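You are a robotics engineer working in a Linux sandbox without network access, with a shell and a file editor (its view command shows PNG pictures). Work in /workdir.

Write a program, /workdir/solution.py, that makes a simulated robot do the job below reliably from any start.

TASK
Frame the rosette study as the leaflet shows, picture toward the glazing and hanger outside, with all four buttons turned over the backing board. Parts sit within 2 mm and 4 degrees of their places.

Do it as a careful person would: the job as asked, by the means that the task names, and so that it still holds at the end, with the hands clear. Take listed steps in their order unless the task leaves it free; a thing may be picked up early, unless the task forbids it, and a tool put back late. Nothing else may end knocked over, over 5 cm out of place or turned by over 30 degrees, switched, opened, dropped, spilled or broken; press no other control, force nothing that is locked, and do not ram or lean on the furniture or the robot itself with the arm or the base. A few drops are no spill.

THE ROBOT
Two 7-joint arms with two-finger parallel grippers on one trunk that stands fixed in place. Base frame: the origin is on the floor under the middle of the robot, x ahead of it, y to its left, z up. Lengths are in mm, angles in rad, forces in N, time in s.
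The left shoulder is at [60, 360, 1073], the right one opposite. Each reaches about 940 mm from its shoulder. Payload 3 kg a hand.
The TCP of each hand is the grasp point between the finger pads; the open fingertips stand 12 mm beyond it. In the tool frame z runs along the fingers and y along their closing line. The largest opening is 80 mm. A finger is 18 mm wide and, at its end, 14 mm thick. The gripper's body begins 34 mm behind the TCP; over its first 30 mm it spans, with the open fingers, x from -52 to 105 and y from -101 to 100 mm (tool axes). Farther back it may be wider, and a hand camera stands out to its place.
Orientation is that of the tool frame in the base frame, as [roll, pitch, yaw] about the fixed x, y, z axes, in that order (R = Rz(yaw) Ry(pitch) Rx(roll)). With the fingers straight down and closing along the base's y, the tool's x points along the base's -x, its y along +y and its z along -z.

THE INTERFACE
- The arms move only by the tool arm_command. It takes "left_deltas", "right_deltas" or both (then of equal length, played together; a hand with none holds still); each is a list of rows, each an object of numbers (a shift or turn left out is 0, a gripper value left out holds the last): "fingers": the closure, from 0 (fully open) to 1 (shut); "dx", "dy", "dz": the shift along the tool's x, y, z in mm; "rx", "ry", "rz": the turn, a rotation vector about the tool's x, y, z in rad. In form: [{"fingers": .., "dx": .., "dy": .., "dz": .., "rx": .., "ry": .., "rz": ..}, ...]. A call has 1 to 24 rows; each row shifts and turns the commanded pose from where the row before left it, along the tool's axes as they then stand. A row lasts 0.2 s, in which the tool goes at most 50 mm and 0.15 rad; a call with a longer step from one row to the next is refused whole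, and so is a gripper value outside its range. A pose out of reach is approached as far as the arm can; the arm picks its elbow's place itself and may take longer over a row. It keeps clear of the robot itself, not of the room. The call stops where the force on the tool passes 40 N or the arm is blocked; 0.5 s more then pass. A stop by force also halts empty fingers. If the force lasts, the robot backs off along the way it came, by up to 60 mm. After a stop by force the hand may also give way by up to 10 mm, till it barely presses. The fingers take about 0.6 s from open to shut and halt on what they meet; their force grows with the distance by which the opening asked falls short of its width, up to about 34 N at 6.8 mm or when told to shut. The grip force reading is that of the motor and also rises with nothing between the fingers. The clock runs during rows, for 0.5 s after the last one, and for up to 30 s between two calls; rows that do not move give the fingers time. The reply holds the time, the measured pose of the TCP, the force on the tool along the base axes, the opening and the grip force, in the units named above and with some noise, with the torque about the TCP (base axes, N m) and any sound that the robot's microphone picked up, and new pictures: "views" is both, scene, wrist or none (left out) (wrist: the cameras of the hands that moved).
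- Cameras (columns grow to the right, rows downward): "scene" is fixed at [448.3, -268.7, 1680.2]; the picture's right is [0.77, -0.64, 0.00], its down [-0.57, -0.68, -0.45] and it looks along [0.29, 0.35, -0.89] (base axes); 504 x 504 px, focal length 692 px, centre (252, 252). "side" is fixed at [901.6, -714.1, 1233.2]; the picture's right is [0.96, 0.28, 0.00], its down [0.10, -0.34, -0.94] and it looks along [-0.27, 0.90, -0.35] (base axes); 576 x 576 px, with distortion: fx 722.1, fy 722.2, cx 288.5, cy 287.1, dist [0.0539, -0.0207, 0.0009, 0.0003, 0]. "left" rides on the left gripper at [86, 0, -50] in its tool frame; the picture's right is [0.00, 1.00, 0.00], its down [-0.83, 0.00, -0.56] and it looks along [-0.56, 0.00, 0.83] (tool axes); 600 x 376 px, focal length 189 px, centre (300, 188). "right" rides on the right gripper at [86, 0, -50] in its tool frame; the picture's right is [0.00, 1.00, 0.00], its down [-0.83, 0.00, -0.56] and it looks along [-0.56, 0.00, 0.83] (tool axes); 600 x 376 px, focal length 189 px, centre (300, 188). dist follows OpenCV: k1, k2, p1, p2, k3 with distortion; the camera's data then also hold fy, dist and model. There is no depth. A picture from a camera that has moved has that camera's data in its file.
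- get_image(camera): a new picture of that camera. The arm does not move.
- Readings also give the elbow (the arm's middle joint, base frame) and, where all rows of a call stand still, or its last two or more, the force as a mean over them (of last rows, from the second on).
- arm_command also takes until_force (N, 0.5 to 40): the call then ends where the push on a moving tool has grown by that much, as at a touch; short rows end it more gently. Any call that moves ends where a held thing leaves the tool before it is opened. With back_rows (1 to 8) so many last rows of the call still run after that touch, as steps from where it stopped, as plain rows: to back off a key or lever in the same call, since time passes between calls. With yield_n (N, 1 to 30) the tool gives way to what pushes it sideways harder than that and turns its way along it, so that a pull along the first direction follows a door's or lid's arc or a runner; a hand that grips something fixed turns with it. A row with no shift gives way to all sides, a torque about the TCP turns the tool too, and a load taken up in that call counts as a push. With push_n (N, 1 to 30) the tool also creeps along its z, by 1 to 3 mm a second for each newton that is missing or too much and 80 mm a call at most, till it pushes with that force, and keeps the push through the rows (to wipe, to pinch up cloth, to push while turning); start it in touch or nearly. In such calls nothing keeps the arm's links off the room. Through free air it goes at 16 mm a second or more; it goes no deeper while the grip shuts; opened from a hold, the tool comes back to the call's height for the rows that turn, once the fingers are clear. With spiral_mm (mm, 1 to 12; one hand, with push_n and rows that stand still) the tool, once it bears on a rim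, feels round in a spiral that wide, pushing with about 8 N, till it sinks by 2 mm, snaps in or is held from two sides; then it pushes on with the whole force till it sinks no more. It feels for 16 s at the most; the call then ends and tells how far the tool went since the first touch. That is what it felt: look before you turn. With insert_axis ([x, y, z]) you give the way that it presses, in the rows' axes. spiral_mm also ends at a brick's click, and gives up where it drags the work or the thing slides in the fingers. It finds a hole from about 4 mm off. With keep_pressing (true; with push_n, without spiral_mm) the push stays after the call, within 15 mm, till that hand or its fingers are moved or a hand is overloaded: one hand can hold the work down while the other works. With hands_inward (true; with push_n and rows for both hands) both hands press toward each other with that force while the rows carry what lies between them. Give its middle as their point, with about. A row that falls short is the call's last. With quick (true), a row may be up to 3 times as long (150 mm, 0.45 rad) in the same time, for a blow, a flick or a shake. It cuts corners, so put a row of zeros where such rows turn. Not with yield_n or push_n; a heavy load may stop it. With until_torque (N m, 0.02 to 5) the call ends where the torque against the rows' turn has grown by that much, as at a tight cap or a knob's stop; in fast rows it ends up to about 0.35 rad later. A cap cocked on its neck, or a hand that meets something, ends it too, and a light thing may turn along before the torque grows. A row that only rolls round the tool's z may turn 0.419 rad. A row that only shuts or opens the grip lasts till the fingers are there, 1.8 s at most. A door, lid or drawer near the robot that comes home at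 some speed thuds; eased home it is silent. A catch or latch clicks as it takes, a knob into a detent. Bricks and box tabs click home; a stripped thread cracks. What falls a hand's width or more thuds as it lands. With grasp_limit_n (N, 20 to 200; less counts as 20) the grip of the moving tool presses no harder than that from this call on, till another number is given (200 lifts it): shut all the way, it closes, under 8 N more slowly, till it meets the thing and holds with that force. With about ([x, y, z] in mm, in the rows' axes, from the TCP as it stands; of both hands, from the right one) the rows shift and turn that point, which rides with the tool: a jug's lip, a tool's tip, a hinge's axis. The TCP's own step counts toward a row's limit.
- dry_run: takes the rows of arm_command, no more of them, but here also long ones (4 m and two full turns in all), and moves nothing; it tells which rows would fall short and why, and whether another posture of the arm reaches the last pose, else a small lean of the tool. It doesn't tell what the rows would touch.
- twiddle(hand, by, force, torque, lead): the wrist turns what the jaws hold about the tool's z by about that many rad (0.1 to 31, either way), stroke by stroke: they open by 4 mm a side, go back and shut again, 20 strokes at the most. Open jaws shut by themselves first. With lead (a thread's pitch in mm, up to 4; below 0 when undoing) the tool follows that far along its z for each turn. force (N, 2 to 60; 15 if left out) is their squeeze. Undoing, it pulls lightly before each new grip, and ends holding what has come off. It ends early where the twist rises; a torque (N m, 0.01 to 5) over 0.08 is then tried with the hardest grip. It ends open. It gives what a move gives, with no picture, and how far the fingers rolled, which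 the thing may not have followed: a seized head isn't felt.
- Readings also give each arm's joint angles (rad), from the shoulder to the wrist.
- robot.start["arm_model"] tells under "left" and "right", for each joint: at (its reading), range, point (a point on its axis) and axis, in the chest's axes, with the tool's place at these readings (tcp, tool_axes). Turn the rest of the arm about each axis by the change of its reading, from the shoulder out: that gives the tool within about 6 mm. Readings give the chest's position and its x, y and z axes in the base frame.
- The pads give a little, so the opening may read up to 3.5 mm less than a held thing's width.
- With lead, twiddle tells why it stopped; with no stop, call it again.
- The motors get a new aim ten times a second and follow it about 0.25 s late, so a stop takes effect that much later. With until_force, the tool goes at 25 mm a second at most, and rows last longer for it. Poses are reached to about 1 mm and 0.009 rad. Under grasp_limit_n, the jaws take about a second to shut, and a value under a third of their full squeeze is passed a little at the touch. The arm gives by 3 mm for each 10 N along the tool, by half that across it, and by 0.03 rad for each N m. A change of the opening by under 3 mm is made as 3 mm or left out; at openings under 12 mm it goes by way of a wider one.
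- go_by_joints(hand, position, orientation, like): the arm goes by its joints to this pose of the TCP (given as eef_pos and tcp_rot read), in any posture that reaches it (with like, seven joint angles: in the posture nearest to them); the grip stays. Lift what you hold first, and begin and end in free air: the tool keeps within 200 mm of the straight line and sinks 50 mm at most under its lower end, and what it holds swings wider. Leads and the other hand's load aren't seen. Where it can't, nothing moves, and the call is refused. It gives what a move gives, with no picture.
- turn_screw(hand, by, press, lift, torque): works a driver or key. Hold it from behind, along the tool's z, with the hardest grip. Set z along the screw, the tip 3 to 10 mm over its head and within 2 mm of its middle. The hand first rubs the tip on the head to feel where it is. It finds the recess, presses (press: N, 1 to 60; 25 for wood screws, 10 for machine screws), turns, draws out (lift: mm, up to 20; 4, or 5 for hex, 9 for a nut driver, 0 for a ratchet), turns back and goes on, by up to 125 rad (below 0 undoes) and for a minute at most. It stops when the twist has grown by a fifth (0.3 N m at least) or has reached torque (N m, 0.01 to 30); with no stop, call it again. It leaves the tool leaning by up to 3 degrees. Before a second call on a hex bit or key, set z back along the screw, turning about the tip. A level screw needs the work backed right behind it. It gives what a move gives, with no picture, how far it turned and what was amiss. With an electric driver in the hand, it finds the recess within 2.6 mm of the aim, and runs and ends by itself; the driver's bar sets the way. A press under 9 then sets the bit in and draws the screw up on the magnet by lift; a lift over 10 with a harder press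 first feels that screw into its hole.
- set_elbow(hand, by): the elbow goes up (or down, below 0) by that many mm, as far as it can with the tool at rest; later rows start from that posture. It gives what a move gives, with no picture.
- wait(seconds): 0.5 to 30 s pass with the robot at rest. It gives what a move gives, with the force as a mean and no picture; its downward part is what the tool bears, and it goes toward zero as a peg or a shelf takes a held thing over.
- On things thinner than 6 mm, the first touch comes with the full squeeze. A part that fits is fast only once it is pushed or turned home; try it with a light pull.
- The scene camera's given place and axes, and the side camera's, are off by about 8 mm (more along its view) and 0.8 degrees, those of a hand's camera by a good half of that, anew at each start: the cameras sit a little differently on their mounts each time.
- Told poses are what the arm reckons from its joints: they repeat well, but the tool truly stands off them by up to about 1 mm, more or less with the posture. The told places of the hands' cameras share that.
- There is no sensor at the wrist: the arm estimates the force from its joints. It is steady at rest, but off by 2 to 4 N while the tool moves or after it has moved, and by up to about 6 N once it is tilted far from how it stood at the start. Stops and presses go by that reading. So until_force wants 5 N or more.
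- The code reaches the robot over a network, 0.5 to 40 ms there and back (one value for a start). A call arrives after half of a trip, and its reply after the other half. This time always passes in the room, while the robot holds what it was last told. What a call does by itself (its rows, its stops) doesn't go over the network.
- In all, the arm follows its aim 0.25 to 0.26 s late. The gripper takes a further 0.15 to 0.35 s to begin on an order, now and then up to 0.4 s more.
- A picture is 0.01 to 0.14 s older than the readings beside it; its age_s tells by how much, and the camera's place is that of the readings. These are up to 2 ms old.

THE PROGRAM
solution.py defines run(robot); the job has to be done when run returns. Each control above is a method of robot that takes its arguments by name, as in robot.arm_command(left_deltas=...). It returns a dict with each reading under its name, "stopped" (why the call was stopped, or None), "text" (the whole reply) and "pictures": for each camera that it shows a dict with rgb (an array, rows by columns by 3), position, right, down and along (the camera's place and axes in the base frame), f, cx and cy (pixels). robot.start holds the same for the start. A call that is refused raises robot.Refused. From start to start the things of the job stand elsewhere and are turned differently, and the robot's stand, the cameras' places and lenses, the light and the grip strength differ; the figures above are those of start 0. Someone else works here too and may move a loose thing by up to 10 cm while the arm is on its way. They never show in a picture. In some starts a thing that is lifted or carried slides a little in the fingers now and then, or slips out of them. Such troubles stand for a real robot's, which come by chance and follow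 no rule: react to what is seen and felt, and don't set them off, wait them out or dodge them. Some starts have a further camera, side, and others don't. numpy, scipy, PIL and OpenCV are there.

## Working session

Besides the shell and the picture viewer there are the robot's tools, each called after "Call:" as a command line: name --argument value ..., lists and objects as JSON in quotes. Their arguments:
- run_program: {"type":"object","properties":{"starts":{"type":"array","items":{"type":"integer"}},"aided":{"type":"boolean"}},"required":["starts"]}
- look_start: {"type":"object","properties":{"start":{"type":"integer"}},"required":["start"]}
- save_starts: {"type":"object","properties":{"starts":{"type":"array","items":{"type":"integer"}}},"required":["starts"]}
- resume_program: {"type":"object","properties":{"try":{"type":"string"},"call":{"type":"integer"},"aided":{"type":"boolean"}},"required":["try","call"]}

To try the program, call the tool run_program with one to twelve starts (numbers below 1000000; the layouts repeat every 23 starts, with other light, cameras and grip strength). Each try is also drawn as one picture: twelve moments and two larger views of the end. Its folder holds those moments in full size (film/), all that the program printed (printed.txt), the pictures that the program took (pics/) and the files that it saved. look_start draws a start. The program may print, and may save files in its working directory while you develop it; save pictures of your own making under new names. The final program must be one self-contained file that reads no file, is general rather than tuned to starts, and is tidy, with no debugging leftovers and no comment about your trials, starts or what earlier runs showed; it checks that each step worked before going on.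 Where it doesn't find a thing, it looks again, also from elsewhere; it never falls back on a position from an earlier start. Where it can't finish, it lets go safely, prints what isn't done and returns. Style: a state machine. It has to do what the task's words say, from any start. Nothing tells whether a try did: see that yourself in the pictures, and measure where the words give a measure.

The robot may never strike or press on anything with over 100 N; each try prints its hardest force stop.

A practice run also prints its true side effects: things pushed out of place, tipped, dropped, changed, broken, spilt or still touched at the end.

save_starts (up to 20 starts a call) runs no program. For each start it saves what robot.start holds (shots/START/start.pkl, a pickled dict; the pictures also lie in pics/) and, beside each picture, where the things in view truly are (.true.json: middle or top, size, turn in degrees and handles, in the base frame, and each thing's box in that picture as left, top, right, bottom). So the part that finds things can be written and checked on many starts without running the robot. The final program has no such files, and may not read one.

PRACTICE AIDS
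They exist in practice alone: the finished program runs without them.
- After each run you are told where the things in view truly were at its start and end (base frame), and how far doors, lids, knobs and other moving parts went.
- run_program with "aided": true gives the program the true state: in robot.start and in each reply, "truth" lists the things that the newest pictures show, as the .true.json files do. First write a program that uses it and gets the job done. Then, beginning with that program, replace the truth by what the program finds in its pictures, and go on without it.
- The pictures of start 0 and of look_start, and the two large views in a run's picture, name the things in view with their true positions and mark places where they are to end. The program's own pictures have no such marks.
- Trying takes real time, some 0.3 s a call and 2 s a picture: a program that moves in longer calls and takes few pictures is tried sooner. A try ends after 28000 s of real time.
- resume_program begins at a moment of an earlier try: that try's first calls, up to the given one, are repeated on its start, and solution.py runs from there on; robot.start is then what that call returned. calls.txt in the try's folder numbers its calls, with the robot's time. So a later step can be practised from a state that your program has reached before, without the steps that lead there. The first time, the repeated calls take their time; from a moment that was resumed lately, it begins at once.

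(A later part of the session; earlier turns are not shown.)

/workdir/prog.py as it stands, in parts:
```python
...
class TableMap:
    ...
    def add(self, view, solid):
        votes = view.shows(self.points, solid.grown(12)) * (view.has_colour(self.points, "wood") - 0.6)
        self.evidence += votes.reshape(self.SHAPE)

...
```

```bash
cd /workdir && sed -n 1080,1475p prog.py
```

```text
    def add(self, view, solid):
        votes = view.shows(self.points, solid.grown(12)) * (view.has_colour(self.points, "wood") - 0.6)
        self.evidence += votes.reshape(self.SHAPE)

    def bare(self, points):
        cells = np.clip(np.rint((points[:, :2] - self.ORIGIN) / self.CELL).astype(int), 0, np.subtract(self.SHAPE, 1))
        return self.evidence[tuple(cells.T)] >= 0


class Scene:
    """What is known of the things on the table."""

    def __init__(self):
        self.frame, self.rack, self.leaflet = self.things = Frame(), Rack(), Leaflet()
        self.fallen, self.table = Fallen(), TableMap()

    def solid(self, without=None):
        return sum((thing.placed() for thing in (*self.things, self.fallen) if thing is not without), NOTHING)

    def is_vacant(self, pose):
        """Whether a sheet in this pose is neither one of those in the rack nor a part of the leaflet."""
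        if any(length(spot(self.rack.pose @ place) - spot(pose)) < 12 for place in self.rack.sheets.values()):
            return False
        return Boxes.of((-40, 40, -25, 25, 0, 0)).at(pose).gap(self.leaflet.placed()) > 5

    def resting_line(self, start, end):
        """The ends of an edge between these points once it has sunk onto what is under it."""
        points, ground = np.linspace(start, end, 21), np.full(21, TABLE_Z)
        under = self.solid(self.fallen).grown(1).at(shift(z=-1))
        for sunk in np.arange(points[:, 2].max() - TABLE_Z, 0, -1):
            probes = points - [0, 0, sunk]
            ground = np.where(under.hides(start + [0, 0, 1e5], probes), np.maximum(ground, probes[:, 2]), ground)
        slopes = np.outer(np.arange(-40, 41), np.linspace(-0.5, 0.5, 21))
        heights = min(slopes + (ground - slopes).max(1, keepdims=True), key=lambda line: line.mean() + 0.01 * np.ptp(line))
        return np.column_stack([points[:, :2], heights])[[0, -1]]

    def sighting(self, thing, view, hidden_by=NOTHING):
        """The agreement and the apparent pose of a thing that may have been moved since it was last seen."""
        others = self.solid(thing) + hidden_by
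        score, pose = polish(thing, view, thing.pose, others)
        if score < 0.85:
            _, rough = search(thing, view, spot(thing.pose), SEARCH_RADIUS, others)
            moved_score, moved_pose = polish(thing, view, thing.unflipped(rough), others)
            if moved_score > score + 0.02:
                return moved_score, moved_pose
        return score, pose

    def locate(self, thing, view, hidden_by=NOTHING):
        """Measure the thing; gives how far it is from where it was thought to be."""
        score, pose = self.sighting(thing, view, hidden_by)
        if score < FOUND:
            raise Trouble(f"the {thing.name} isn't in sight")
        moved, thing.pose = apart(thing.pose, pose), thing.levelled(pose)
        return moved

    def is_gone(self, thing, view):
        """Whether the view shows the thing's place without the thing."""
        _, pose = refine(thing, view, thing.pose, self.solid(thing))
        return agreement(thing, view, pose, self.solid(thing), unseen=1.0) < GONE

    def survey(self, thing, views, around, radius):
        """Search all views for the thing and take the pose on which they agree best; tells whether there is one."""
        found = [search(thing, view, around, radius, self.solid(thing)) for view in views]

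        def support(result):
            return result[0] / 10 + sum(score for score, pose in found
                                        if apart(thing.unflipped(pose, result[1]), result[1]) < 50)

        sure = [result for result in found if result[0] > FOUND]
        if sure:
            thing.pose = thing.levelled(thing.unflipped(max(sure, key=support)[1]))
        return bool(sure)


# ------------------------------------------------------------------------------------------- plans

GRIP_ASIDE, GRIP_DEPTH = 42.0, 8.0
STAND_LEAN, OPEN_LEAN, FOOT_GAP = 20.0, 42.5, 1.2
SPLAY = OPEN_LEAN - STAND_LEAN
BITES = ((30, 20), (25, 12), (20, 7), (10, 3), (3, -0.5))
LEAST_GAP, MOST_ASTRAY = 6.0, 28.0


def sheet_grips():
    """Poses of the tool on a sheet's top edge, clear of the buttons, with the camera toward the sheet's middle."""
    return [shift(side * GRIP_ASIDE, SHEET_Y - GRIP_DEPTH) @ turn(x=90) @ turn(z=90 - 90 * side) @ turn(y=tilt)
            for tilt in (0, -15, 15, -30) for side in (1, -1)]


def tip_reach(direction):
    """How far the fingertips stand out from the TCP in a direction given in the tool's axes."""
    return FINGERTIP * abs(direction[2]) + 8 * abs(direction[0])


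def tipped(sheet, pose, lean):
    """The pose of a sheet that is tipped about its foot to that lean."""
    foot = shift(0, -SHEET_Y, sheet.thickness / 2)
    return pose @ foot @ turn(x=lean - lean_of(pose)) @ inverse(foot)


def propping(sheet, pose, grip, splay, overlap):
    """The open hand's pose when the sheet's top edge leans on a finger, at that angle and that far over its tip."""
    edge = pose @ shift(0, SHEET_Y, sheet.thickness / 2) @ turn(x=-splay)
    return edge @ shift(0, tip_reach(grip[1]) - overlap - grip[1, 3], -FULL_OPENING / 2) @ grip


def effort(arm, poses, opening, target, scene):
    """How awkward it is to work on the target in these poses; infinite where it can't be done."""
    strain = max(arm.strain(pose) for pose in poses)
    if strain >= 1:
        return np.inf
    others, own, body = scene.solid(target), target.placed() + TABLE, HAND + fingers(opening)
    gap = min(body.at(pose).gap(others, 30) for pose in poses)
    if min(gap - 3, *(HAND.at(pose).gap(own, 30) for pose in poses)) < LEAST_GAP:
        return np.inf
    return strain ** 2 + (1 - gap / 30) ** 2 * 2


@dataclass
class SheetPlan:
    """The arm takes the sheet with the grip, and hinges it on the frame's long side at 0 or 180 degrees.

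    A sheet that had fallen may be upturned by 180 degrees, and be held aside from the grip till it stands.
    """
    arm: Arm
    sheet: Sheet
    grip: np.ndarray
    hinge: int
    upturned: int = 0
    aside: float = 0.0

    def hold(self):
        return shift(x=self.aside) @ self.grip

    def way_round(self):
        return (self.hinge + self.upturned) % 360

    def cost(self, scene):
        if STUDY in scene.frame.sheets and self.way_round() != scene.frame.way_round:
            return np.inf
        cost = abs(self.grip[1, 0])
        if self.sheet in scene.rack.sheets:
            pick = scene.rack.pose @ scene.rack.sheets[self.sheet] @ self.grip
            cost += effort(self.arm, [pick], PICK_OPENING, scene.rack, scene)
        if cost < np.inf:
            frame = scene.frame
            poses = [self.standing(frame) @ self.grip, *self.lowering(frame, 3), *self.pressings(frame)]
            cost += effort(self.arm, poses, FULL_OPENING, frame, scene)
        return cost

    def wall(self, frame):
        """Axes at the foot of the rebate's wall; the sheet is to lie toward -y."""
        below = sum(sheet.thickness for sheet in SHEETS[:SHEETS.index(self.sheet)])
        return frame.pose @ turn(z=self.hinge) @ shift(0, REBATE_Y, below - REBATE_DEPTH)

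    def standing(self, frame, lean=STAND_LEAN, gap=FOOT_GAP):
        """The sheet's pose when it stands at the wall."""
        thickness = self.sheet.thickness
        foot = shift(y=-gap - thickness * np.cos(np.radians(lean)))
        return self.wall(frame) @ foot @ turn(x=90 + lean) @ shift(0, SHEET_Y, -thickness / 2)

    def leanings(self, frame):
        """Poses in which the sheet may lean on the open finger: those in the rebate, and those with an end on the rim.

        While the frame is empty, the other end may then have sunk through its window.
        """
        wall = self.wall(frame)
        seated, riding = [np.eye(4), shift(y=-6)] + [shift(y=-3) @ turn(z=yaw) for yaw in (-2, 0, 2)], []
        for side, x, sunk in itertools.product((-1, 1), range(3, 24, 3), (0, FRAME_HEIGHT - REBATE_DEPTH)):
            if not sunk or (x > LEDGE and not frame.sheets):
                roll = np.degrees((frame.depth() + 1.2 * sunk - 0.4) / (2 * SHEET_X))
                riding.append(shift(side * (x - SHEET_X), -2, -sunk) @ turn(y=-side * roll) @ shift(side * SHEET_X))
        return [[wall @ foot @ inverse(wall) @ self.standing(frame, OPEN_LEAN + more, gap=0.5)
                 for foot in feet for more in (-3, 0, 3)] for feet in (seated, riding)]

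    def lying(self, frame):
        return self.standing(frame, 90, REBATE_Y - SHEET_Y)

    def lowering(self, frame, count):
        """The open hand's poses as one finger lets the sheet's top edge down, till its tip is just over the rim."""
        depth = frame.pose[2, 3] - self.wall(frame)[2, 3]
        flat = np.degrees(np.arccos((depth + 11.4) / (2 * SHEET_Y)))
        return [propping(self.sheet, self.standing(frame, lean, gap), self.grip, lean - tilt, overlap)
                for lean, tilt, gap, overlap in np.linspace((45, STAND_LEAN, 0.5, 11), (flat, 10, -0.5, 7), count)]

    def pressings(self, frame):
        """The hand's poses when both fingertips touch the lying sheet, at one end and at the other."""
        wall, height = self.wall(frame), self.sheet.thickness + tip_reach(self.grip[1])
        return [wall @ shift(side * np.sign(self.grip[0, 3]) * GRIP_ASIDE, -REBATE_Y, height) @ turn(x=90) @ shift(*-spot(self.grip))
                @ self.grip for side in (1, -1)]


@dataclass
class RaisePlan:
    """One finger tips the fallen sheet up to that lean, where it can be gripped for the plan that follows.

    The bite is the finger's tilt and its overlap with the sheet's edge at the start.
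    """
    arm: Arm
    then: SheetPlan
    bite: tuple
    lean: float

    def cost(self, scene):
        start, *rest = self.raising(scene, 4)
        strain = max(map(self.arm.strain, (start @ shift(z=-50), *rest)))
        around, body = scene.solid(scene.fallen) + TABLE, HAND.grown(LEAST_GAP) + fingers(FULL_OPENING)
        if strain >= 1 or any(body.at(shift(z=3) @ pose).gap(around, 2) < 1.5 for pose in (start, *rest)):
            return np.inf
        if min(body.at(start).gap(scene.fallen.placed(), 1), JAW_SWEEP.at(rest[-1]).gap(around, 1)) < 0:
            return np.inf
        with scene.fallen.supposed_at(None):
            later = min(self.then.cost(scene), 4)
        lid = self.lid(scene.fallen.pose)
        behind = apply(lid, grid((-SHEET_X, 0, SHEET_X), [-SHEET_Y - 10], [0]))
        return (strain ** 2 + later + BITES.index(self.bite) ** 2 / 8 + abs(self.then.hold()[0, 3]) / 60
                + lean_of(lid) / 90 + 3 * np.mean(~scene.table.bare(behind)))

    def flip(self, pose):
        return turn(y=0 if pose[2, 2] < 0 else 180)

    def lid(self, pose):
        """The sheet's pose with y toward the edge to be raised and z downward."""
        return pose @ turn(z=self.then.upturned) @ self.flip(pose)

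    def lids(self, scene, count):
        """The sheet's poses on its way up, while its foot sinks onto what is under it."""
        lid = self.lid(scene.fallen.pose)
        foot = apply(lid, [0, -SHEET_Y, 0])
        rest = min(scene.fallen.beds, key=lambda ends: length(ends.mean(0) - foot))
        along = unit(rest[1] - rest[0])
        swing = np.degrees(np.cross(lid[:3, 0], along * np.sign(along @ lid[:3, 0])))
        leans = np.linspace(lean_of(lid), min(self.lean, lean_of(lid) - 8), count)
        return [tipped(self.then.sheet, shift(*foot + share * (rest.mean(0) - foot)) @ turn(*share * swing)
                       @ shift(*-foot) @ lid, lean)
                for share, lean in zip(np.linspace(0, 2, count).clip(max=1), leans)]

    def raising(self, scene, count):
        """The open hand's poses, from just beside the sheet's edge till the sheet leans on the finger."""
        lids, (tilt, overlap) = self.lids(scene, count), self.bite
        grip = self.flip(scene.fallen.pose) @ self.then.hold()
        stages = np.linspace((max(SPLAY, lean_of(lids[0]) - tilt), overlap), (SPLAY, 16), count)
        poses = [propping(self.then.sheet, lid, grip, *stage) for lid, stage in zip(lids, stages)]
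        return [poses[0] @ shift(y=4 * np.sign(poses[0][:, 1] @ lids[0][:, 1]))] + poses


@dataclass
class SlidePlan:
    """Both fingertips press on a sheet that has fallen onto the frame, and slide it over the rebate."""
    arm: Arm
    yaw: int = field(repr=False)
    start: np.ndarray = field(repr=False)
    goal: np.ndarray = field(repr=False)

    def cost(self, scene):
        way = apart(self.start, self.goal)
        if way > 60 or scene.fallen.placed().corners()[:, 2].min() < self.goal[2, 3] - 5:
            return np.inf
        with scene.fallen.supposed_at(None):
            return 1.2 + way / 30 + effort(self.arm, self.stroke(), PRESS_OPENING, scene.frame, scene)

    def stroke(self):
        """The hand's poses on the sheet, as it lies and once it is over its place."""
        on = self.start @ turn(z=self.yaw) @ shift(z=-FINGERTIP - 1)
        over = shift(*spot(self.goal)[:2]) @ turn(z=heading(self.goal[:, 0]) - heading(self.start[:, 0]))
        return on, over @ shift(*-spot(self.start)[:2]) @ on


@dataclass
class ButtonPlan:
    arm: Arm
    index: int
    side: int

    def cost(self, scene):
        return effort(self.arm, self.sweep(scene.frame, 5), HANDLE_PLAY, scene.frame, scene)

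    def sweep(self, frame, count):
        angles = np.linspace(frame.turned[self.index], BUTTON_TURN + 0.7, count)
        return [frame.pose @ frame.pinch(self.index, self.side, angle) for angle in angles]


@dataclass
class DragPlan:
    """The arm holds the thing by the handle and slides it to the goal."""
    arm: Arm
    thing: Thing
    handle: np.ndarray
    goal: np.ndarray = field(repr=False)

    def cost(self, scene):
        opening = self.thing.handle_width + HANDLE_PLAY
        way = unit(apply(inverse(self.thing.pose), spot(self.goal)))
        cost = abs(np.cross(way, spot(self.handle))[2]) / 100
        for pose in (self.thing.pose, self.goal):
            with self.thing.supposed_at(pose):
                cost += effort(self.arm, [pose @ self.handle], opening, self.thing, scene)
        return cost


class Planner:
    """Finds the easiest way to do the next step."""

    def __init__(self, scene, arms):
        self.scene, self.arms = scene, arms
        self.working = self.held = None
        self.failures = Counter()

    def cost(self, plan):
        return plan.cost(self.scene) + 0.4 * (plan.arm is not self.working) + 0.3 * self.failures[repr(plan)] ** 2

    def best(self, plans):
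        cost, plan = min(((self.cost(plan), plan) for plan in plans), key=lambda pair: pair[0], default=(np.inf, None))
        return plan if cost < np.inf else None

    def sheet_plan(self, sheet, way_round):
        if self.held and self.held.sheet is sheet:
            return self.best([replace(self.held, hinge=(way_round + self.held.upturned) % 360)])
        return self.best(SheetPlan(arm, sheet, grip, way_round) for arm in self.arms for grip in sheet_grips())

    def sheet_plans(self):
        """Plans for as many of the next sheets as can be done, all the same way round."""
        def rank(plans):
            return -len(plans), sum(self.cost(plan) + 0.2 * (plan.way_round() != frame.way_round) for plan in plans)

        frame = self.scene.frame
        choices = ((self.sheet_plan(sheet, way) for sheet in SHEETS[len(frame.sheets):]) for way in (0, 180))
        return min((list(itertools.takewhile(bool, plans)) for plans in choices), key=rank)

    def places_of(self, sheet):
        """The poses in which the sheet may lie in the frame, by the way round."""
        frame = self.scene.frame
        ways = [frame.way_round] if STUDY in frame.sheets else [0, 180]
        return {way: SheetPlan(self.working, sheet, np.eye(4), way).lying(frame) for way in ways}

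    def rescue_plan(self):
        """A way to get the fallen sheet back into the fingers, or into the frame from where it is."""
        fallen, sheet = self.scene.fallen, self.scene.fallen.sheet
        fallen.beds = [self.scene.resting_line(*apply(fallen.pose, side)) for side in rectangle(SHEET_X, SHEET_Y, 0)[1::2]]
        choices = itertools.product(self.arms, sheet_grips(), (0, 180), (0, 180), (-1, -0.5, 0, 0.4))
        thens = [SheetPlan(arm, sheet, grip, hinge, upturned, share * grip[0, 3])
                 for arm, grip, hinge, upturned, share in choices]
        raises = [RaisePlan(then.arm, then, bite, lean) for then in thens for bite in BITES for lean in (OPEN_LEAN, 55)]
        slides = [SlidePlan(arm, yaw, start, goal) for arm in self.arms for yaw in range(0, 360, 90)
                  for start in fallen.twins() for goal in self.places_of(sheet).values()]
        return self.best(raises + slides)

    def button_plans(self):
        """Plans for those of the open buttons that can be reached."""
        plans = (self.best(ButtonPlan(arm, index, side) for arm in self.arms for side in (0, 180))
                 for index in self.scene.frame.open_buttons())
        return sorted(filter(None, plans), key=self.cost)

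    def drag_plan(self, thing, goal):
        others = self.scene.solid(thing)
        least = min(thing.placed().gap(others, 15), 15) - 3
        if any(thing.solid().at(pose).gap(others, 15) < least for pose in straight(thing.pose, goal, 25)):
            return None
        return self.best(DragPlan(arm, thing, handle, goal)
                         for arm in self.arms if arm.load is NOTHING for handle in thing.handles())

    def homing_plans(self, homes):
        """Slides that take things back to where they stood, or nearly."""
        for thing, home in homes.items():
            if apart(thing.pose, home, lever=60) > MOST_ASTRAY:
                goals = [home, *straight(home, thing.pose, MOST_ASTRAY / 3)[:2]]
                yield from filter(None, (self.drag_plan(thing, goal) for goal in goals))

    def free_places(self, thing):
        """Poses on the bare table to which the thing could be slid, the nearest first, each with its distance."""
        footprint = grid(*(np.linspace(-half, half, 9) for half in thing.half_size), [0])
        middle = (abs(footprint[:, :2]) < 0.6 * np.array(thing.half_size)).all(1)
        for distance, direction in itertools.product(range(20, 161, 20), range(0, 360, 15)):
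            pose = shift(*turn(z=direction)[:3, 0] * distance) @ thing.pose
            bare = self.scene.table.bare(apply(pose, footprint))
            if bare[middle].all():
                yield distance + 200 * np.mean(~bare), pose

    def first_plan(self, plans_of, wanted, things):
        """The first of plans_of or, with none, a slide of one of the things that frees most of those wanted."""
        if plans := plans_of():
            return plans[0]
        places = [(far, thing, pose) for thing in things for far, pose in self.free_places(thing)]
        chosen, lowest = None, np.inf
        for far, thing, pose in sorted(places, key=lambda place: place[0]):
            if far > lowest:
                break
            with thing.supposed_at(pose):
                plans = plans_of()
                total = far + 300 * (wanted - len(plans)) + 60 * max(map(self.cost, plans), default=np.inf)
            if total < lowest and (drag := self.drag_plan(thing, pose)):
                chosen, lowest = drag, total
        return chosen


# ----------------------------------------------------------------------------------- state machine
```

```bash
cd /workdir && sed -n 1475,1900p prog.py; cat dev.py; cat ed.py
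```

```text
# ----------------------------------------------------------------------------------- state machine

MOST_TROUBLES, MOST_STEPS = 12, 160
SHEET_FOUND, RIDING_MARGIN = 0.4, 0.05
MOST_PROUD = 2.3
REPLAN_DISTANCE = 12.0


class State(Enum):
    SURVEY = auto()
    CHOOSE = auto()
    CALIBRATE = auto()
    PICK = auto()
    CARRY = auto()
    STAND = auto()
    LOWER = auto()
    PRESS = auto()
    BUTTON = auto()
    DRAG = auto()
    INSPECT = auto()
    RECOVER = auto()
    SEEK = auto()
    TIP_UP = auto()
    SLIDE = auto()
    FINISH = auto()


class Job:
    """Each state has a method of its name, which does that step and gives the next state."""

    def __init__(self, robot):
        self.robot = robot
        self.arms = [Arm(robot, "right"), Arm(robot, "left")]
        self.scene = Scene()
        self.frame, self.rack, self.fallen = self.scene.frame, self.scene.rack, self.scene.fallen
        self.planner = Planner(self.scene, self.arms)
        self.plan = None
        self.homes = {}

    def run(self):
        state = State.SURVEY
        for _ in range(MOST_STEPS):
            if state is State.FINISH or sum(self.planner.failures.values()) > MOST_TROUBLES:
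                break
            try:
                state = getattr(self, state.name.lower())()
            except (Trouble, self.robot.Refused) as trouble:
                print(f"{state.name.lower()}: {trouble}")
                self.planner.failures[repr(self.plan)] += 1
                state = State.RECOVER
        self.finish()

    # Looking and moving

    def view(self, camera):
        picture = self.robot.get_image(camera=camera)["pictures"][camera]
        mounting = next((arm.mounting for arm in self.arms if arm.side == camera), None)
        return View(camera, picture, mounting, sum((arm.blockers(camera) for arm in self.arms), NOTHING))

    def all_views(self):
        return [self.view(camera) for camera in ("scene", "left", "right")]

    def has_changed(self, thing, view):
        """Measure the thing; tells whether it or another has moved so far that the plan has to be made anew."""
        changed = self.scene.locate(thing, view) > REPLAN_DISTANCE
        for other in self.scene.things:
            if other is not thing and self.scene.is_gone(other, view):
                before = other.pose
                self.scene.survey(other, self.all_views(), spot(before), SEARCH_RADIUS)
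                changed |= apart(before, other.pose) > 2 * REPLAN_DISTANCE
        return changed

    def go(self, arm, goal):
        """Move a hand through free air, with the other one out of its way."""
        obstacles = self.scene.solid() + TABLE
        for other in self.arms:
            if other is not arm and apart(other.aim, other.parking) > 20:
                other.travel(other.parking, obstacles)
        if apart(arm.aim, goal) > 0.5:
            arm.travel(goal, obstacles)

    def overlook(self, arm, place, twist, aside=0):
        """Look at a place from above, with the wrist turned that far from its middle."""
        across = unit(np.cross([0, 0, 1], arm.shoulder - place))
        for lean, height in itertools.product((0, 12, 25, 38), (125, 170, 220)):
            pose = shift(*place) @ turn(*across * lean) @ turn(z=arm.easy_yaw(place) + twist) @ shift(0, aside, height) @ DOWN
            if arm.strain(pose) < 0.8 and (HAND + fingers(FULL_OPENING)).at(pose).gap(self.scene.solid()) > 35:
                self.go(arm, pose)
                return self.view(arm.side)
        raise Trouble(f"the {arm.side} hand finds no place to look from")

    # States

    def survey(self):
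        """Find the frame, the rack and the leaflet, if need be from several places."""
        for attempt in range(4):
            if attempt:
                for arm in self.arms:
                    arm.follow([shift(z=max(0, 1100 - arm.aim[2, 3])) @ arm.aim], FAST)
                arm = self.arms[attempt % 2]
                self.go(arm, arm.parking if attempt == 1 else shift(500, 100 * arm.outward, 1130) @ DOWN)
            views = self.all_views()
            middle = views[0].on_level(views[0].centre[None], TABLE_Z)[0]
            if all([self.scene.survey(thing, views, middle, 450) for thing in self.scene.things]):
                for view in views:
                    self.scene.table.add(view, self.scene.solid())
                return State.CHOOSE
        print("The frame, the rack and the leaflet couldn't all be found.")
        return State.FINISH

    def choose(self):
        """Plan the next step: a sheet, a button, room for either, or putting back what was moved."""
        planner, frame = self.planner, self.frame
        if self.fallen.pose is not None:
            plan = planner.rescue_plan()
        elif len(frame.sheets) < len(SHEETS):
            plan = planner.first_plan(planner.sheet_plans, len(SHEETS) - len(frame.sheets), (self.rack, frame))
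        elif frame.open_buttons():
            plan = planner.first_plan(planner.button_plans, len(frame.open_buttons()), (frame,))
        elif not (plan := next(planner.homing_plans(self.homes), None)):
            return State.INSPECT
        if not plan:
            raise Trouble("the next step is out of reach")
        self.plan, planner.working = plan, plan.arm
        if plan.arm.mounting is None:
            return State.CALIBRATE
        if isinstance(plan, SheetPlan):
            return State.CARRY if planner.held else State.PICK
        return {ButtonPlan: State.BUTTON, DragPlan: State.DRAG,
                RaisePlan: State.TIP_UP, SlidePlan: State.SLIDE}[type(plan)]

    def calibrate(self):
        """Learn how the hand's camera sits by looking at the frame from four sides."""
        arm, scene, frame = self.plan.arm, self.scene, self.frame
        arm.set_opening(FULL_OPENING)
        sightings, others = [], scene.solid(frame)
        for twist, aside in ((110, 40), (40, -40), (-35, 40), (-110, -40)):
            view = self.overlook(arm, spot(frame.pose), twist * arm.outward, aside)
            score, pose = scene.sighting(frame, view)
            if score > FOUND:
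                sightings.append((score, view, pose))
                frame.pose = frame.levelled(pose)
        if len(sightings) < 3:
            raise Trouble(f"the {frame.name} isn't in sight")
        _, views, poses = zip(*sightings)
        mounting, pose = camera_mounting(frame, views, poses, others)
        if any(agreement(frame, view, pose, others) < score - 0.15 for score, view, _ in sightings):
            raise Trouble("the views of the frame don't agree")
        arm.mounting, frame.pose = mounting, pose
        for thing in (self.rack, scene.leaflet):
            scene.survey(thing, views, spot(thing.pose), SEARCH_RADIUS)
        for view in views:
            scene.table.add(view, scene.solid())
        return State.CHOOSE

    def pick(self):
        """Take the sheet by its top edge and lift it out of the rack."""
        arm, sheet, grip = self.plan.arm, self.plan.sheet, self.plan.grip
        self.go(arm, self.rack.pose @ self.rack.sheets[sheet] @ shift(0, 50, 45) @ grip)
        arm.set_opening(PICK_OPENING)
        view = self.view(arm.side)
        if self.has_changed(self.rack, view):
            return State.CHOOSE
        place = self.rack.sheets.pop(sheet)
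        guesses = [self.rack.pose @ shift(x=x) @ place for x in range(-15, 16, 3)]
        share, pose = find_sheet(sheet, view, guesses, self.rack.body().at(self.rack.pose))
        if share < SHEET_FOUND:
            raise Trouble(f"the {sheet.name} doesn't show in its slot")
        arm.follow([pose @ shift(y=30) @ grip, pose @ grip])
        arm.trim()
        self.lift(self.plan)
        return State.CARRY

    def lift(self, plan):
        """Grip the sheet that is between the fingers and draw it up along itself."""
        arm = plan.arm
        arm.grasp(plan.sheet.thickness, plan.sheet.name)
        self.planner.held, self.fallen.pose, arm.load = plan, None, plan.sheet.solid().at(inverse(plan.hold()))
        arm.follow([arm.aim @ inverse(plan.grip) @ shift(y=55) @ plan.grip])

    def carry(self):
        plan = self.plan
        self.go(plan.arm, plan.standing(self.frame) @ shift(y=50) @ plan.hold())
        return State.CHOOSE if self.has_changed(self.frame, self.view(plan.arm.side)) else State.STAND

    def stand(self):
        """Stand the sheet in the rebate and let it lean on one finger; grip it anew while an end rides on the rim."""
        plan, arm, frame = self.plan, self.plan.arm, self.frame
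        aside, height = plan.aside, frame.depth() + 14
        for _ in range(6):
            standing = plan.standing(frame)
            arm.follow([standing @ shift(aside, height) @ plan.grip], GENTLE)
            arm.trim()
            arm.touch(standing @ shift(aside, -1) @ plan.grip)
            arm.set_opening(12)
            arm.follow([standing @ plan.grip], GENTLE)
            arm.set_opening(45, FULL_OPENING)
            corners = self.riding_foot()
            if corners is None:
                self.planner.held, arm.load = None, NOTHING
                return State.LOWER
            arm.set_opening(45, 15)
            arm.grasp(plan.sheet.thickness, plan.sheet.name)
            along = corners[:, 0].mean()
            aside, height = -along - np.clip(along, -2, 2), 3 - min(0.0, *corners[:, 2])
            arm.follow([standing @ shift(y=height) @ plan.grip], GENTLE)
        raise Trouble(f"the {plan.sheet.name} won't stand in the rebate")

    def riding_foot(self):
        """The corners of the leaning sheet's foot, in the wall's axes, if one rides on the rim; else None."""
        plan, frame, sheet = self.plan, self.frame, self.plan.sheet
        view = self.view(plan.arm.side)
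        self.scene.locate(frame, view, sheet.solid().grown(3).at(plan.standing(frame, OPEN_LEAN)))
        (seated, _), (riding, pose) = (find_sheet(sheet, view, guesses, frame.placed().grown(-1))
                                       for guesses in plan.leanings(frame))
        if max(seated, riding) < SHEET_FOUND:
            raise Trouble(f"the {sheet.name} doesn't lean on the finger")
        if riding < seated + RIDING_MARGIN:
            return None
        return apply(inverse(plan.wall(frame)) @ pose, grid((-SHEET_X, SHEET_X), [-SHEET_Y], [sheet.thickness / 2]))

    def lower(self):
        """Let the sheet down like a lid, and draw the finger out from under its edge."""
        arm, wall = self.plan.arm, self.plan.wall(self.frame)
        arm.follow(self.plan.lowering(self.frame, 12), GENTLE)
        arm.follow([shift(*-10 * wall[:3, 1]) @ arm.aim], CREEP / 2)
        arm.follow([shift(z=30) @ arm.aim])
        return State.PRESS

    def press(self):
        """See that the sheet is in the frame, and feel that both of its ends lie flat."""
        plan, arm, frame = self.plan, self.plan.arm, self.frame
        self.go(arm, shift(z=90) @ plan.pressings(frame)[0])
        arm.set_opening(PRESS_OPENING)
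        view = self.view(arm.side)
        with frame.supposed_with(plan.sheet):
            self.scene.locate(frame, view)
            if not frame.shows_top_sheet(view):
                raise Trouble(f"the {plan.sheet.name} doesn't show in the frame")
        for pressing in plan.pressings(frame):
            over = shift(z=frame.depth() + 5) @ pressing
            arm.follow([over])
            proud = arm.feel(pressing, DOWN[:3, 2], MOST_PROUD)
            arm.follow([over])
            if proud > MOST_PROUD:
                raise Trouble(f"the {plan.sheet.name} doesn't lie flat")
        frame.sheets.append(plan.sheet)
        frame.way_round = plan.way_round()
        arm.follow([shift(z=40) @ arm.aim])
        return State.CHOOSE

    def take_hold(self, arm, thing, handle):
        """Look at the thing from over its handle and grip that; tells whether the plan still stood."""
        self.go(arm, thing.pose @ handle @ shift(z=-90))
        arm.set_opening(thing.handle_width + HANDLE_PLAY)
        if self.has_changed(thing, self.view(arm.side)):
            return False
        arm.follow([thing.pose @ handle @ shift(z=-30), thing.pose @ handle])
        arm.trim()
        arm.grasp(thing.handle_width, f"{thing.name}'s handle")
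        return True

    def let_go(self, arm, thing):
        """Let go of a handle and look at the thing again; gives the pose at which it was held, in its axes."""
        held = arm.pose
        arm.set_opening(thing.handle_width + HANDLE_PLAY)
        arm.aim = arm.pose
        arm.follow([held @ shift(z=-90)])
        self.scene.locate(thing, self.view(arm.side))
        held = inverse(thing.pose) @ held
        if thing is self.frame:
            index = np.argmin([length(spot(button) - spot(held)) for button in BUTTONS])
            thing.turned[index] = 45 + wrap(heading((inverse(BUTTONS[index]) @ held)[:, 0]) - 45, 180)

    def button(self):
        """Twist a button by its fin, pressing down so that the frame doesn't turn with it."""
        plan, arm, frame = self.plan, self.plan.arm, self.frame
        if self.take_hold(arm, frame, frame.pinch(plan.index, plan.side, frame.turned[plan.index])):
            sweep = plan.sweep(frame, 13)
            arm.follow([shift(z=-4) @ pose for pose in sweep] + sweep[-1:], GENTLE)
            frame.turned[plan.index] = BUTTON_TURN
            self.let_go(arm, frame)
        return State.CHOOSE

    def drag(self):
        """Slide the rack or the frame over the table."""
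        plan, thing = self.plan, self.plan.thing
        if self.take_hold(plan.arm, thing, plan.handle):
            self.homes.setdefault(thing, thing.pose)
            plan.arm.follow([plan.goal @ plan.handle], GENTLE)
            thing.pose = plan.goal
            self.let_go(plan.arm, thing)
        return State.CHOOSE

    def inspect(self):
        """See that the backing board is in the frame, with each button over it."""
        frame = self.frame
        view = self.overlook(self.plan.arm, spot(frame.pose), 0)
        self.scene.locate(frame, view)
        if not frame.shows_top_sheet(view):
            raise Trouble(f"the {BACKING.name} doesn't show in the frame")
        return State.CHOOSE if frame.read_buttons(view) else State.FINISH

    def recover(self):
        """Let go of a handle, lift the hands clear, and go on to look for a missing sheet or at everything."""
        plan, held, fallen = self.plan, self.planner.held, self.fallen
        if held and not held.arm.holds(held.sheet.thickness):
            plan, self.planner.held, held.arm.load = held, None, NOTHING
        missing = len(self.frame.sheets) + len(self.rack.sheets) + bool(self.planner.held) < len(SHEETS)
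        if missing and fallen.pose is None:
            fallen.sheet = plan.sheet
            fallen.pose = fallen.levelled(plan.arm.pose @ inverse(plan.grip) @ turn(z=plan.upturned))
        for arm in self.arms:
            arm.withdraw()
        return State.SEEK if missing else State.SURVEY

    def seek(self):
        """Look for the missing sheet from more and more places; it may have dropped into its slot or the frame."""
        arm, scene, fallen, sheet = self.plan.arm, self.scene, self.fallen, self.fallen.sheet
        others, views = scene.solid(fallen).grown(-1), []
        for twist, height in ((70, 30), (-70, 30), (0, 90), (110, 150)):
            self.overlook(arm, spot(fallen.levelled(fallen.pose)) + [0, 0, height + 30], twist * arm.outward)
            arm.set_opening(FULL_OPENING)
            views.append(self.view(arm.side))
            poses = [self.rack.pose @ sheet.racked(), *fallen_poses(sheet, views, fallen.pose)]
            fits = [fit_sheet(sheet, views, pose, others) for pose in poses]
            share, pose = best_of((share * scene.is_vacant(pose), pose) for share, pose in fits)
            if len(views) > 1 and share > FOUND:
                break
        else:
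            raise Trouble(f"the {sheet.name} isn't to be found")
        fallen.pose = sheet.oriented(max(views, key=lambda view: abs(spot(inverse(pose) @ view.pose)[2])), pose, fallen.pose)
        for thing in (self.frame, self.rack):
            if length(spot(thing.pose) - spot(pose)) < 180:
                with suppress(Trouble):
                    scene.locate(thing, max(views, key=lambda view: view.shows(thing.placed().corners()).sum()))
        return self.sort_out(arm, sheet)

    def sort_out(self, arm, sheet):
        """The state to go on with, now that the missing sheet has been found."""
        fallen, frame = self.fallen, self.frame
        for twin in fallen.twins():
            if self.rack.take_back(sheet, twin):
                fallen.pose = None
            for way_round, lying in self.planner.places_of(sheet).items():
                if apart(twin, lying, lever=50) < 16 and twin[2, 3] < lying[2, 3] + frame.depth() / 3:
                    fallen.pose = None
                    self.plan = min((SheetPlan(arm, sheet, grip, way_round) for grip in sheet_grips()),
                                    key=lambda plan: effort(arm, plan.pressings(frame), 0, frame, self.scene))
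                    return State.PRESS
        return State.CHOOSE

    def tip_up(self):
        """Raise the fallen sheet on one finger, and grip it."""
        plan, arm = self.plan, self.plan.arm
        beside, *raising = plan.raising(self.scene, 14)
        self.go(arm, beside @ shift(z=-50))
        arm.set_opening(FULL_OPENING)
        arm.follow([beside @ shift(z=-28)])
        early = max(0.0, arm.feel(beside, beside[:3, 2], leeway=3))
        arm.follow([pose @ shift(z=-up) for pose, up in zip(raising, np.linspace(early, 0, len(raising)))], GENTLE)
        arm.set_opening(45, 15)
        self.lift(plan.then)
        return State.CHOOSE

    def slide(self):
        """Slide the fallen sheet over the rebate under light pressure, so that it drops in."""
        arm, (on, over) = self.plan.arm, self.plan.stroke()
        self.planner.failures[repr(self.plan)] += 1
        self.go(arm, shift(z=50) @ on)
        arm.set_opening(PRESS_OPENING)
        arm.follow([shift(z=8) @ on])
        arm.feel(shift(z=-6) @ on, DOWN[:3, 2], leeway=10)
        arm.wipe(shift(z=arm.aim[2, 3] - on[2, 3]) @ over)
        arm.follow([shift(z=40) @ arm.aim])
        return State.SEEK

    def finish(self):
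        """Put down what is held, take the hands away, and tell what isn't done."""
        if held := self.planner.held:
            with suppress(Trouble):
                self.go(held.arm, self.rack.pose @ held.sheet.racked() @ shift(y=40) @ held.grip)
            held.arm.touch(shift(z=TABLE_Z - held.arm.aim[2, 3]) @ held.arm.aim)
            held.arm.load = NOTHING
        for arm in self.arms:
            arm.withdraw()
        for sheet in SHEETS[len(self.frame.sheets):]:
            print(f"Not done: the {sheet.name} isn't in the frame.")
        if self.frame.open_buttons():
            print(f"Not done: {len(self.frame.open_buttons())} of the buttons aren't turned.")


def run(robot):
    Job(robot).run()
"""Development wrapper: runs prog.py and logs what it does (and the truth, when aided) to out.txt, log.pkl, d*.jpg."""
import sys,pickle,time,traceback,os
import numpy as np, cv2
import prog as P, dbg
np.set_printoptions(precision=1,suppress=True,linewidth=190)
Q=[]; T={}; FRESH=set(); LOG=[]; S=dict(n=0,t=0,job=None)
def out(*a): print(f"[{S['n']:3} {S['t']:5.0f}]",*a,file=S['f'])
class Spy:
    def __init__(s,r): s._r=r; s.start=r.start; s.Refused=r.Refused; s.note(r.start)
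    def note(s,r):
        if r.get('pictures'):
            FRESH.clear()
            for t in r.get('truth',[]): T[t['name']]=t; FRESH.add(t['name'])
        S['t']=r.get('time',S['t'])
        if 'left_joint angles' in r: Q.append((S['n'],r['right_joint angles'],r['left_joint angles'],r['right_eef_pos'],r['left_eef_pos'],r['right_tcp_rot'],r['left_tcp_rot']))
    def __getattr__(s,name):
        def call(**k):
            r=getattr(s._r,name)(**k); S['n']+=1; s.note(r)
            ex=[l for l in r['text'].split('\n') if not l.startswith(('time','left_','right_','chest','left j','right j','every row','stops so far')) and 'as much as was asked' not in l and l.strip()]
            if ex and name!='get_image': out('  !',name,' | '.join(ex)[:300])
            return r
        return call
def tr(name):
    t=T.get(name); return '' if name not in FRESH else f"true {t['centre']} yaw {t['yaw']} tilt {t['tilt']} z {t['foot_top_z']}"
def wrapm(cls,name,after=None,before=None):
    f=getattr(cls,name)
    def g(*a,**k):
        if before: before(*a,**k)
        r=f(*a,**k)
        if after: after(r,*a,**k)
        return r
    setattr(cls,name,g)
def desc(p):
    if isinstance(p,P.SheetPlan): return f"{p.sheet.name} {p.arm.side} u{p.hold()[0,3]:.0f} g{np.degrees(np.arcsin(p.grip[1,0])):.0f} h{p.hinge}"
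    if isinstance(p,P.RaisePlan): return f"{desc(p.then)} up{p.then.upturned} bite{p.bite} {p.lean}"
    if isinstance(p,P.SlidePlan): return f'{p.arm.side} yaw{p.yaw} by {six(P.inverse(p.start)@p.goal)}'
    if isinstance(p,P.ButtonPlan): return f"{p.arm.side} B{p.index}"
    if isinstance(p,P.DragPlan): return f"{p.thing.name} {p.arm.side} by {(P.spot(p.goal)-P.spot(p.thing.pose))[:2]} h{P.spot(p.handle)[:2]}"
    return str(type(p).__name__)
def six(p): return np.r_[P.spot(p),P.turn_of(p)]
def pic(v):
    if not hasattr(v,'im'): v.im=dbg.canvas(v,2,1.4)
    return v.im
def save(v): cv2.imwrite(f'd{v.no:03}.jpg',v.im)
def install():
    for st in P.State:
        n=st.name.lower()
        if n!='choose': wrapm(P.Job,n,before=lambda j,n=n: out(n.upper(),desc(j.plan) if n in('pick','button','drag','tip_up','slide') else ''))
    def view(v,j,cam):
        v.no=S['n']; LOG.append(pickle.dumps(dict(no=v.no,cam=cam,rgb=v.raw,told=v.told,pose=v.pose,focal=v.focal,centre=v.centre,blockers=vars(v.blockers),truth={k:T[k] for k in FRESH},things=[t.pose for t in j.scene.things],framed=len(j.frame.sheets),racked=len(j.rack.sheets),turned=list(j.frame.turned))))
    wrapm(P.View,'__init__',after=lambda r,v,c,p,*a: setattr(v,'raw',p['rgb']))
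    wrapm(P.Job,'view',view)
    def sight(r,sc,th,v,hb=P.NOTHING):
        if S.get('watch') and r[0]<.7: return
        tp=dbg.true_poses({k:T[k] for k in FRESH}).get(th.name)
        out(f'  see {th.name[-5:]} {r[0]:.2f} moved {P.apart(r[1],th.pose):.1f}', 'err %s'%dbg.err(r[1],tp,th.symmetry) if tp is not None else P.spot(r[1]))
        dbg.draw_thing(pic(v),v,th,r[1],2,sc.solid(th)+hb); save(v)
    wrapm(P.Scene,'sighting',sight)
    wrapm(P.Scene,'is_gone',lambda r,s,t,v: r and out('NOTE gone',t.name))
    wrapm(P.Frame,'read_buttons',lambda r,f,v: r and out('NOTE buttons read',np.array(f.turned)))
    def surv(r,sc,th,*a):
        tp=dbg.true_poses(T).get(th.name)
        if not r or tp is None or P.length(dbg.err(th.pose,tp,th.symmetry))>8: out('  survey',th.name,r,'' if not r else ('err',dbg.err(th.pose,tp,th.symmetry)) if tp is not None else P.spot(th.pose))
    wrapm(P.Scene,'survey',surv)
    def fs(r,sheet,v,guesses,*a):
        g=min(guesses,key=lambda g:P.apart(g,r[1]))
        out(f'  sheet {r[0]:.2f} at',P.spot(r[1]),tr(sheet.name))
        dbg.draw_sheet(pic(v),v,sheet,r[1]); save(v)
    wrapm(P,'find_sheet',fs)
    FS={}
    def fit_s(r,sheet,vs,*a):
        if r[0]>FS.get('r',[-1])[0] or FS['vs'][-1] is not vs[-1]: flush(vs); FS.update(r=r,sheet=sheet,vs=list(vs),t=tr(sheet.name))
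    def flush(vs=None):
        if FS and (vs is None or FS['vs'][-1] is not vs[-1]):
            (sc,p),sh=FS['r'],FS['sheet']; out(f'NOTE fallen {sc:.2f}',P.spot(p),f'yaw {P.heading(p[:,0]):.0f} tilt {np.degrees(np.arccos(abs(p[2,2]))):.0f}',FS['t'])
            for v in FS['vs']: v.im=dbg.canvas(v,2,1.4); dbg.draw_sheet(v.im,v,sh,p); save(v)
            FS.clear()
    wrapm(P,'fit_sheet',fit_s); wrapm(P,'best_of',lambda r,*a: flush())
    wrapm(P.Arm,'unwind',before=lambda a: out('NOTE unwind',a.side,a.reply[a.side+'_joint angles']))
    wrapm(P,'camera_mounting',lambda r,f,vs,ps,o: out('  mounting',six(r[0]),[round(P.agreement(f,v,r[1],o),2).item() for v in vs],P.spot(r[1]),tr(f.name)))
    wrapm(P.Job,'riding_foot',lambda r,j: out('  leaning','[ok]' if r is None else r.mean(0)))
    wrapm(P.Arm,'touch',lambda r,a,g,**k: out(f'  touch short {r:.1f}',a.reply['stopped'] is not None,a.reply[a.side+'_contact_force']))
    wrapm(P.Arm,'trim',lambda r,a: P.apart(a.aim,a.pose)>1.2 and out('  trim left',six(P.inverse(a.aim)@a.pose)))
    wrapm(P.Job,'let_go',lambda r,j,a,t: out('  turned',np.array(j.frame.turned),[T.get(n+' turn button',{}).get('now') for n in('right','back','left','front')]))
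    P.print=lambda *a: (out('PRINT',*a),print(*a))
def run(robot,hook=None):
    S['f']=open('out.txt','w',buffering=1); install(); t0=time.time()
    if hook: hook(P,sys.modules[__name__])
    try: P.run(Spy(robot))
    except Exception: out(traceback.format_exc()); print('CRASH')
    out(f'real {time.time()-t0:.0f}s cpu {time.process_time():.0f}s')
    pickle.dump(LOG,open('log.pkl','wb')); pickle.dump(Q,open('joints.pkl','wb'))
def sub(path,old,new,count=1):
    path='/workdir/src/'+next(f for f in __import__('os').listdir('/workdir/src') if f.startswith(path)) if len(path)==1 else path
    s=open(path).read()
    assert s.count(old)>=1,('missing',path,old[:60])
    assert count!=1 or s.count(old)==1,('many',path,old[:60])
    open(path,'w').write(s.replace(old,new))
def between(path,start,end,new):
    """replace from start (inclusive) up to end (exclusive)"""
    path='/workdir/src/'+next(f for f in __import__('os').listdir('/workdir/src') if f.startswith(path)) if len(path)==1 else path
    s=open(path).read(); assert s.count(start)==1,(s.count(start),start)
    i=s.index(start); j=s.index(end,i+1) if end else len(s)
    open(path,'w').write(s[:i]+new+s[j:])
```

```bash
cd /workdir && awk 'length>120{print FILENAME":"FNR": "$0}' src/*.py; python3 -m pyflakes prog.py 2>&1 | head; cat > unused.py <<'E'
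import ast,re,collections
s=open('/workdir/prog.py').read(); t=ast.parse(s)
names=set()
for n in ast.walk(t):
    if isinstance(n,(ast.FunctionDef,ast.ClassDef)): names.add(n.name)
    if isinstance(n,ast.Name) and isinstance(n.ctx,ast.Store): names.add(n.id)
    if isinstance(n,ast.Attribute) and isinstance(n.ctx,ast.Store): names.add(n.attr)
    if isinstance(n,ast.alias): names.add(n.asname or n.name)
c=collections.Counter(re.findall(r'\w+',s))
print('once:',[n for n in names if c[n]<2])
for f in ast.walk(t):
    if isinstance(f,ast.FunctionDef):
        st={n.id for n in ast.walk(f) if isinstance(n,ast.Name) and isinstance(n.ctx,ast.Store)}|{a.arg for a in f.args.args}
        ld={n.id for n in ast.walk(f) if isinstance(n,ast.Name) and isinstance(n.ctx,ast.Load)}
        if st-ld-{'_','self'}: print(f.name,f.lineno,st-ld-{'_','self'})
E
python3 unused.py; python3 -c "import numpy; print(numpy.__version__)"
```

```text
src/c_vision.py:190:         pose = pose @ nudge(fit([trace_thing(thing, view, pose, others)], lambda p: [local @ nudge(p)], spread, reaches))
src/c_vision.py:226:                 marks[axis, z] = (cv2.dilate(mark, np.ones((3, 3))) + cv2.dilate(mark, np.ones((3, 1) if axis else (1, 3))))
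src/e_scene.py:47:         heights = min(slopes + (ground - slopes).max(1, keepdims=True), key=lambda line: line.mean() + 0.01 * np.ptp(line))
src/f_plans.py:115:         return [wall @ shift(side * np.sign(self.grip[0, 3]) * GRIP_ASIDE, -REBATE_Y, height) @ turn(x=90) @ shift(*-spot(self.grip))
src/f_plans.py:265:         fallen.beds = [self.scene.resting_line(*apply(fallen.pose, side)) for side in rectangle(SHEET_X, SHEET_Y, 0)[1::2]]
src/g_job.py:86:             pose = shift(*place) @ turn(*across * lean) @ turn(z=arm.easy_yaw(place) + twist) @ shift(0, aside, height) @ DOWN
src/g_job.py:332:         fallen.pose = sheet.oriented(max(views, key=lambda view: abs(spot(inverse(pose) @ view.pose)[2])), pose, fallen.pose)
python3.13: No module named pyflakes
once: ['carry', '__call__', 'choose', 'tip_up', 'calibrate', '__add__', 'recover', 'inspect', 'seek']
likely_poses 249 {'view', 'radius', 'around'}
2.3.5
```

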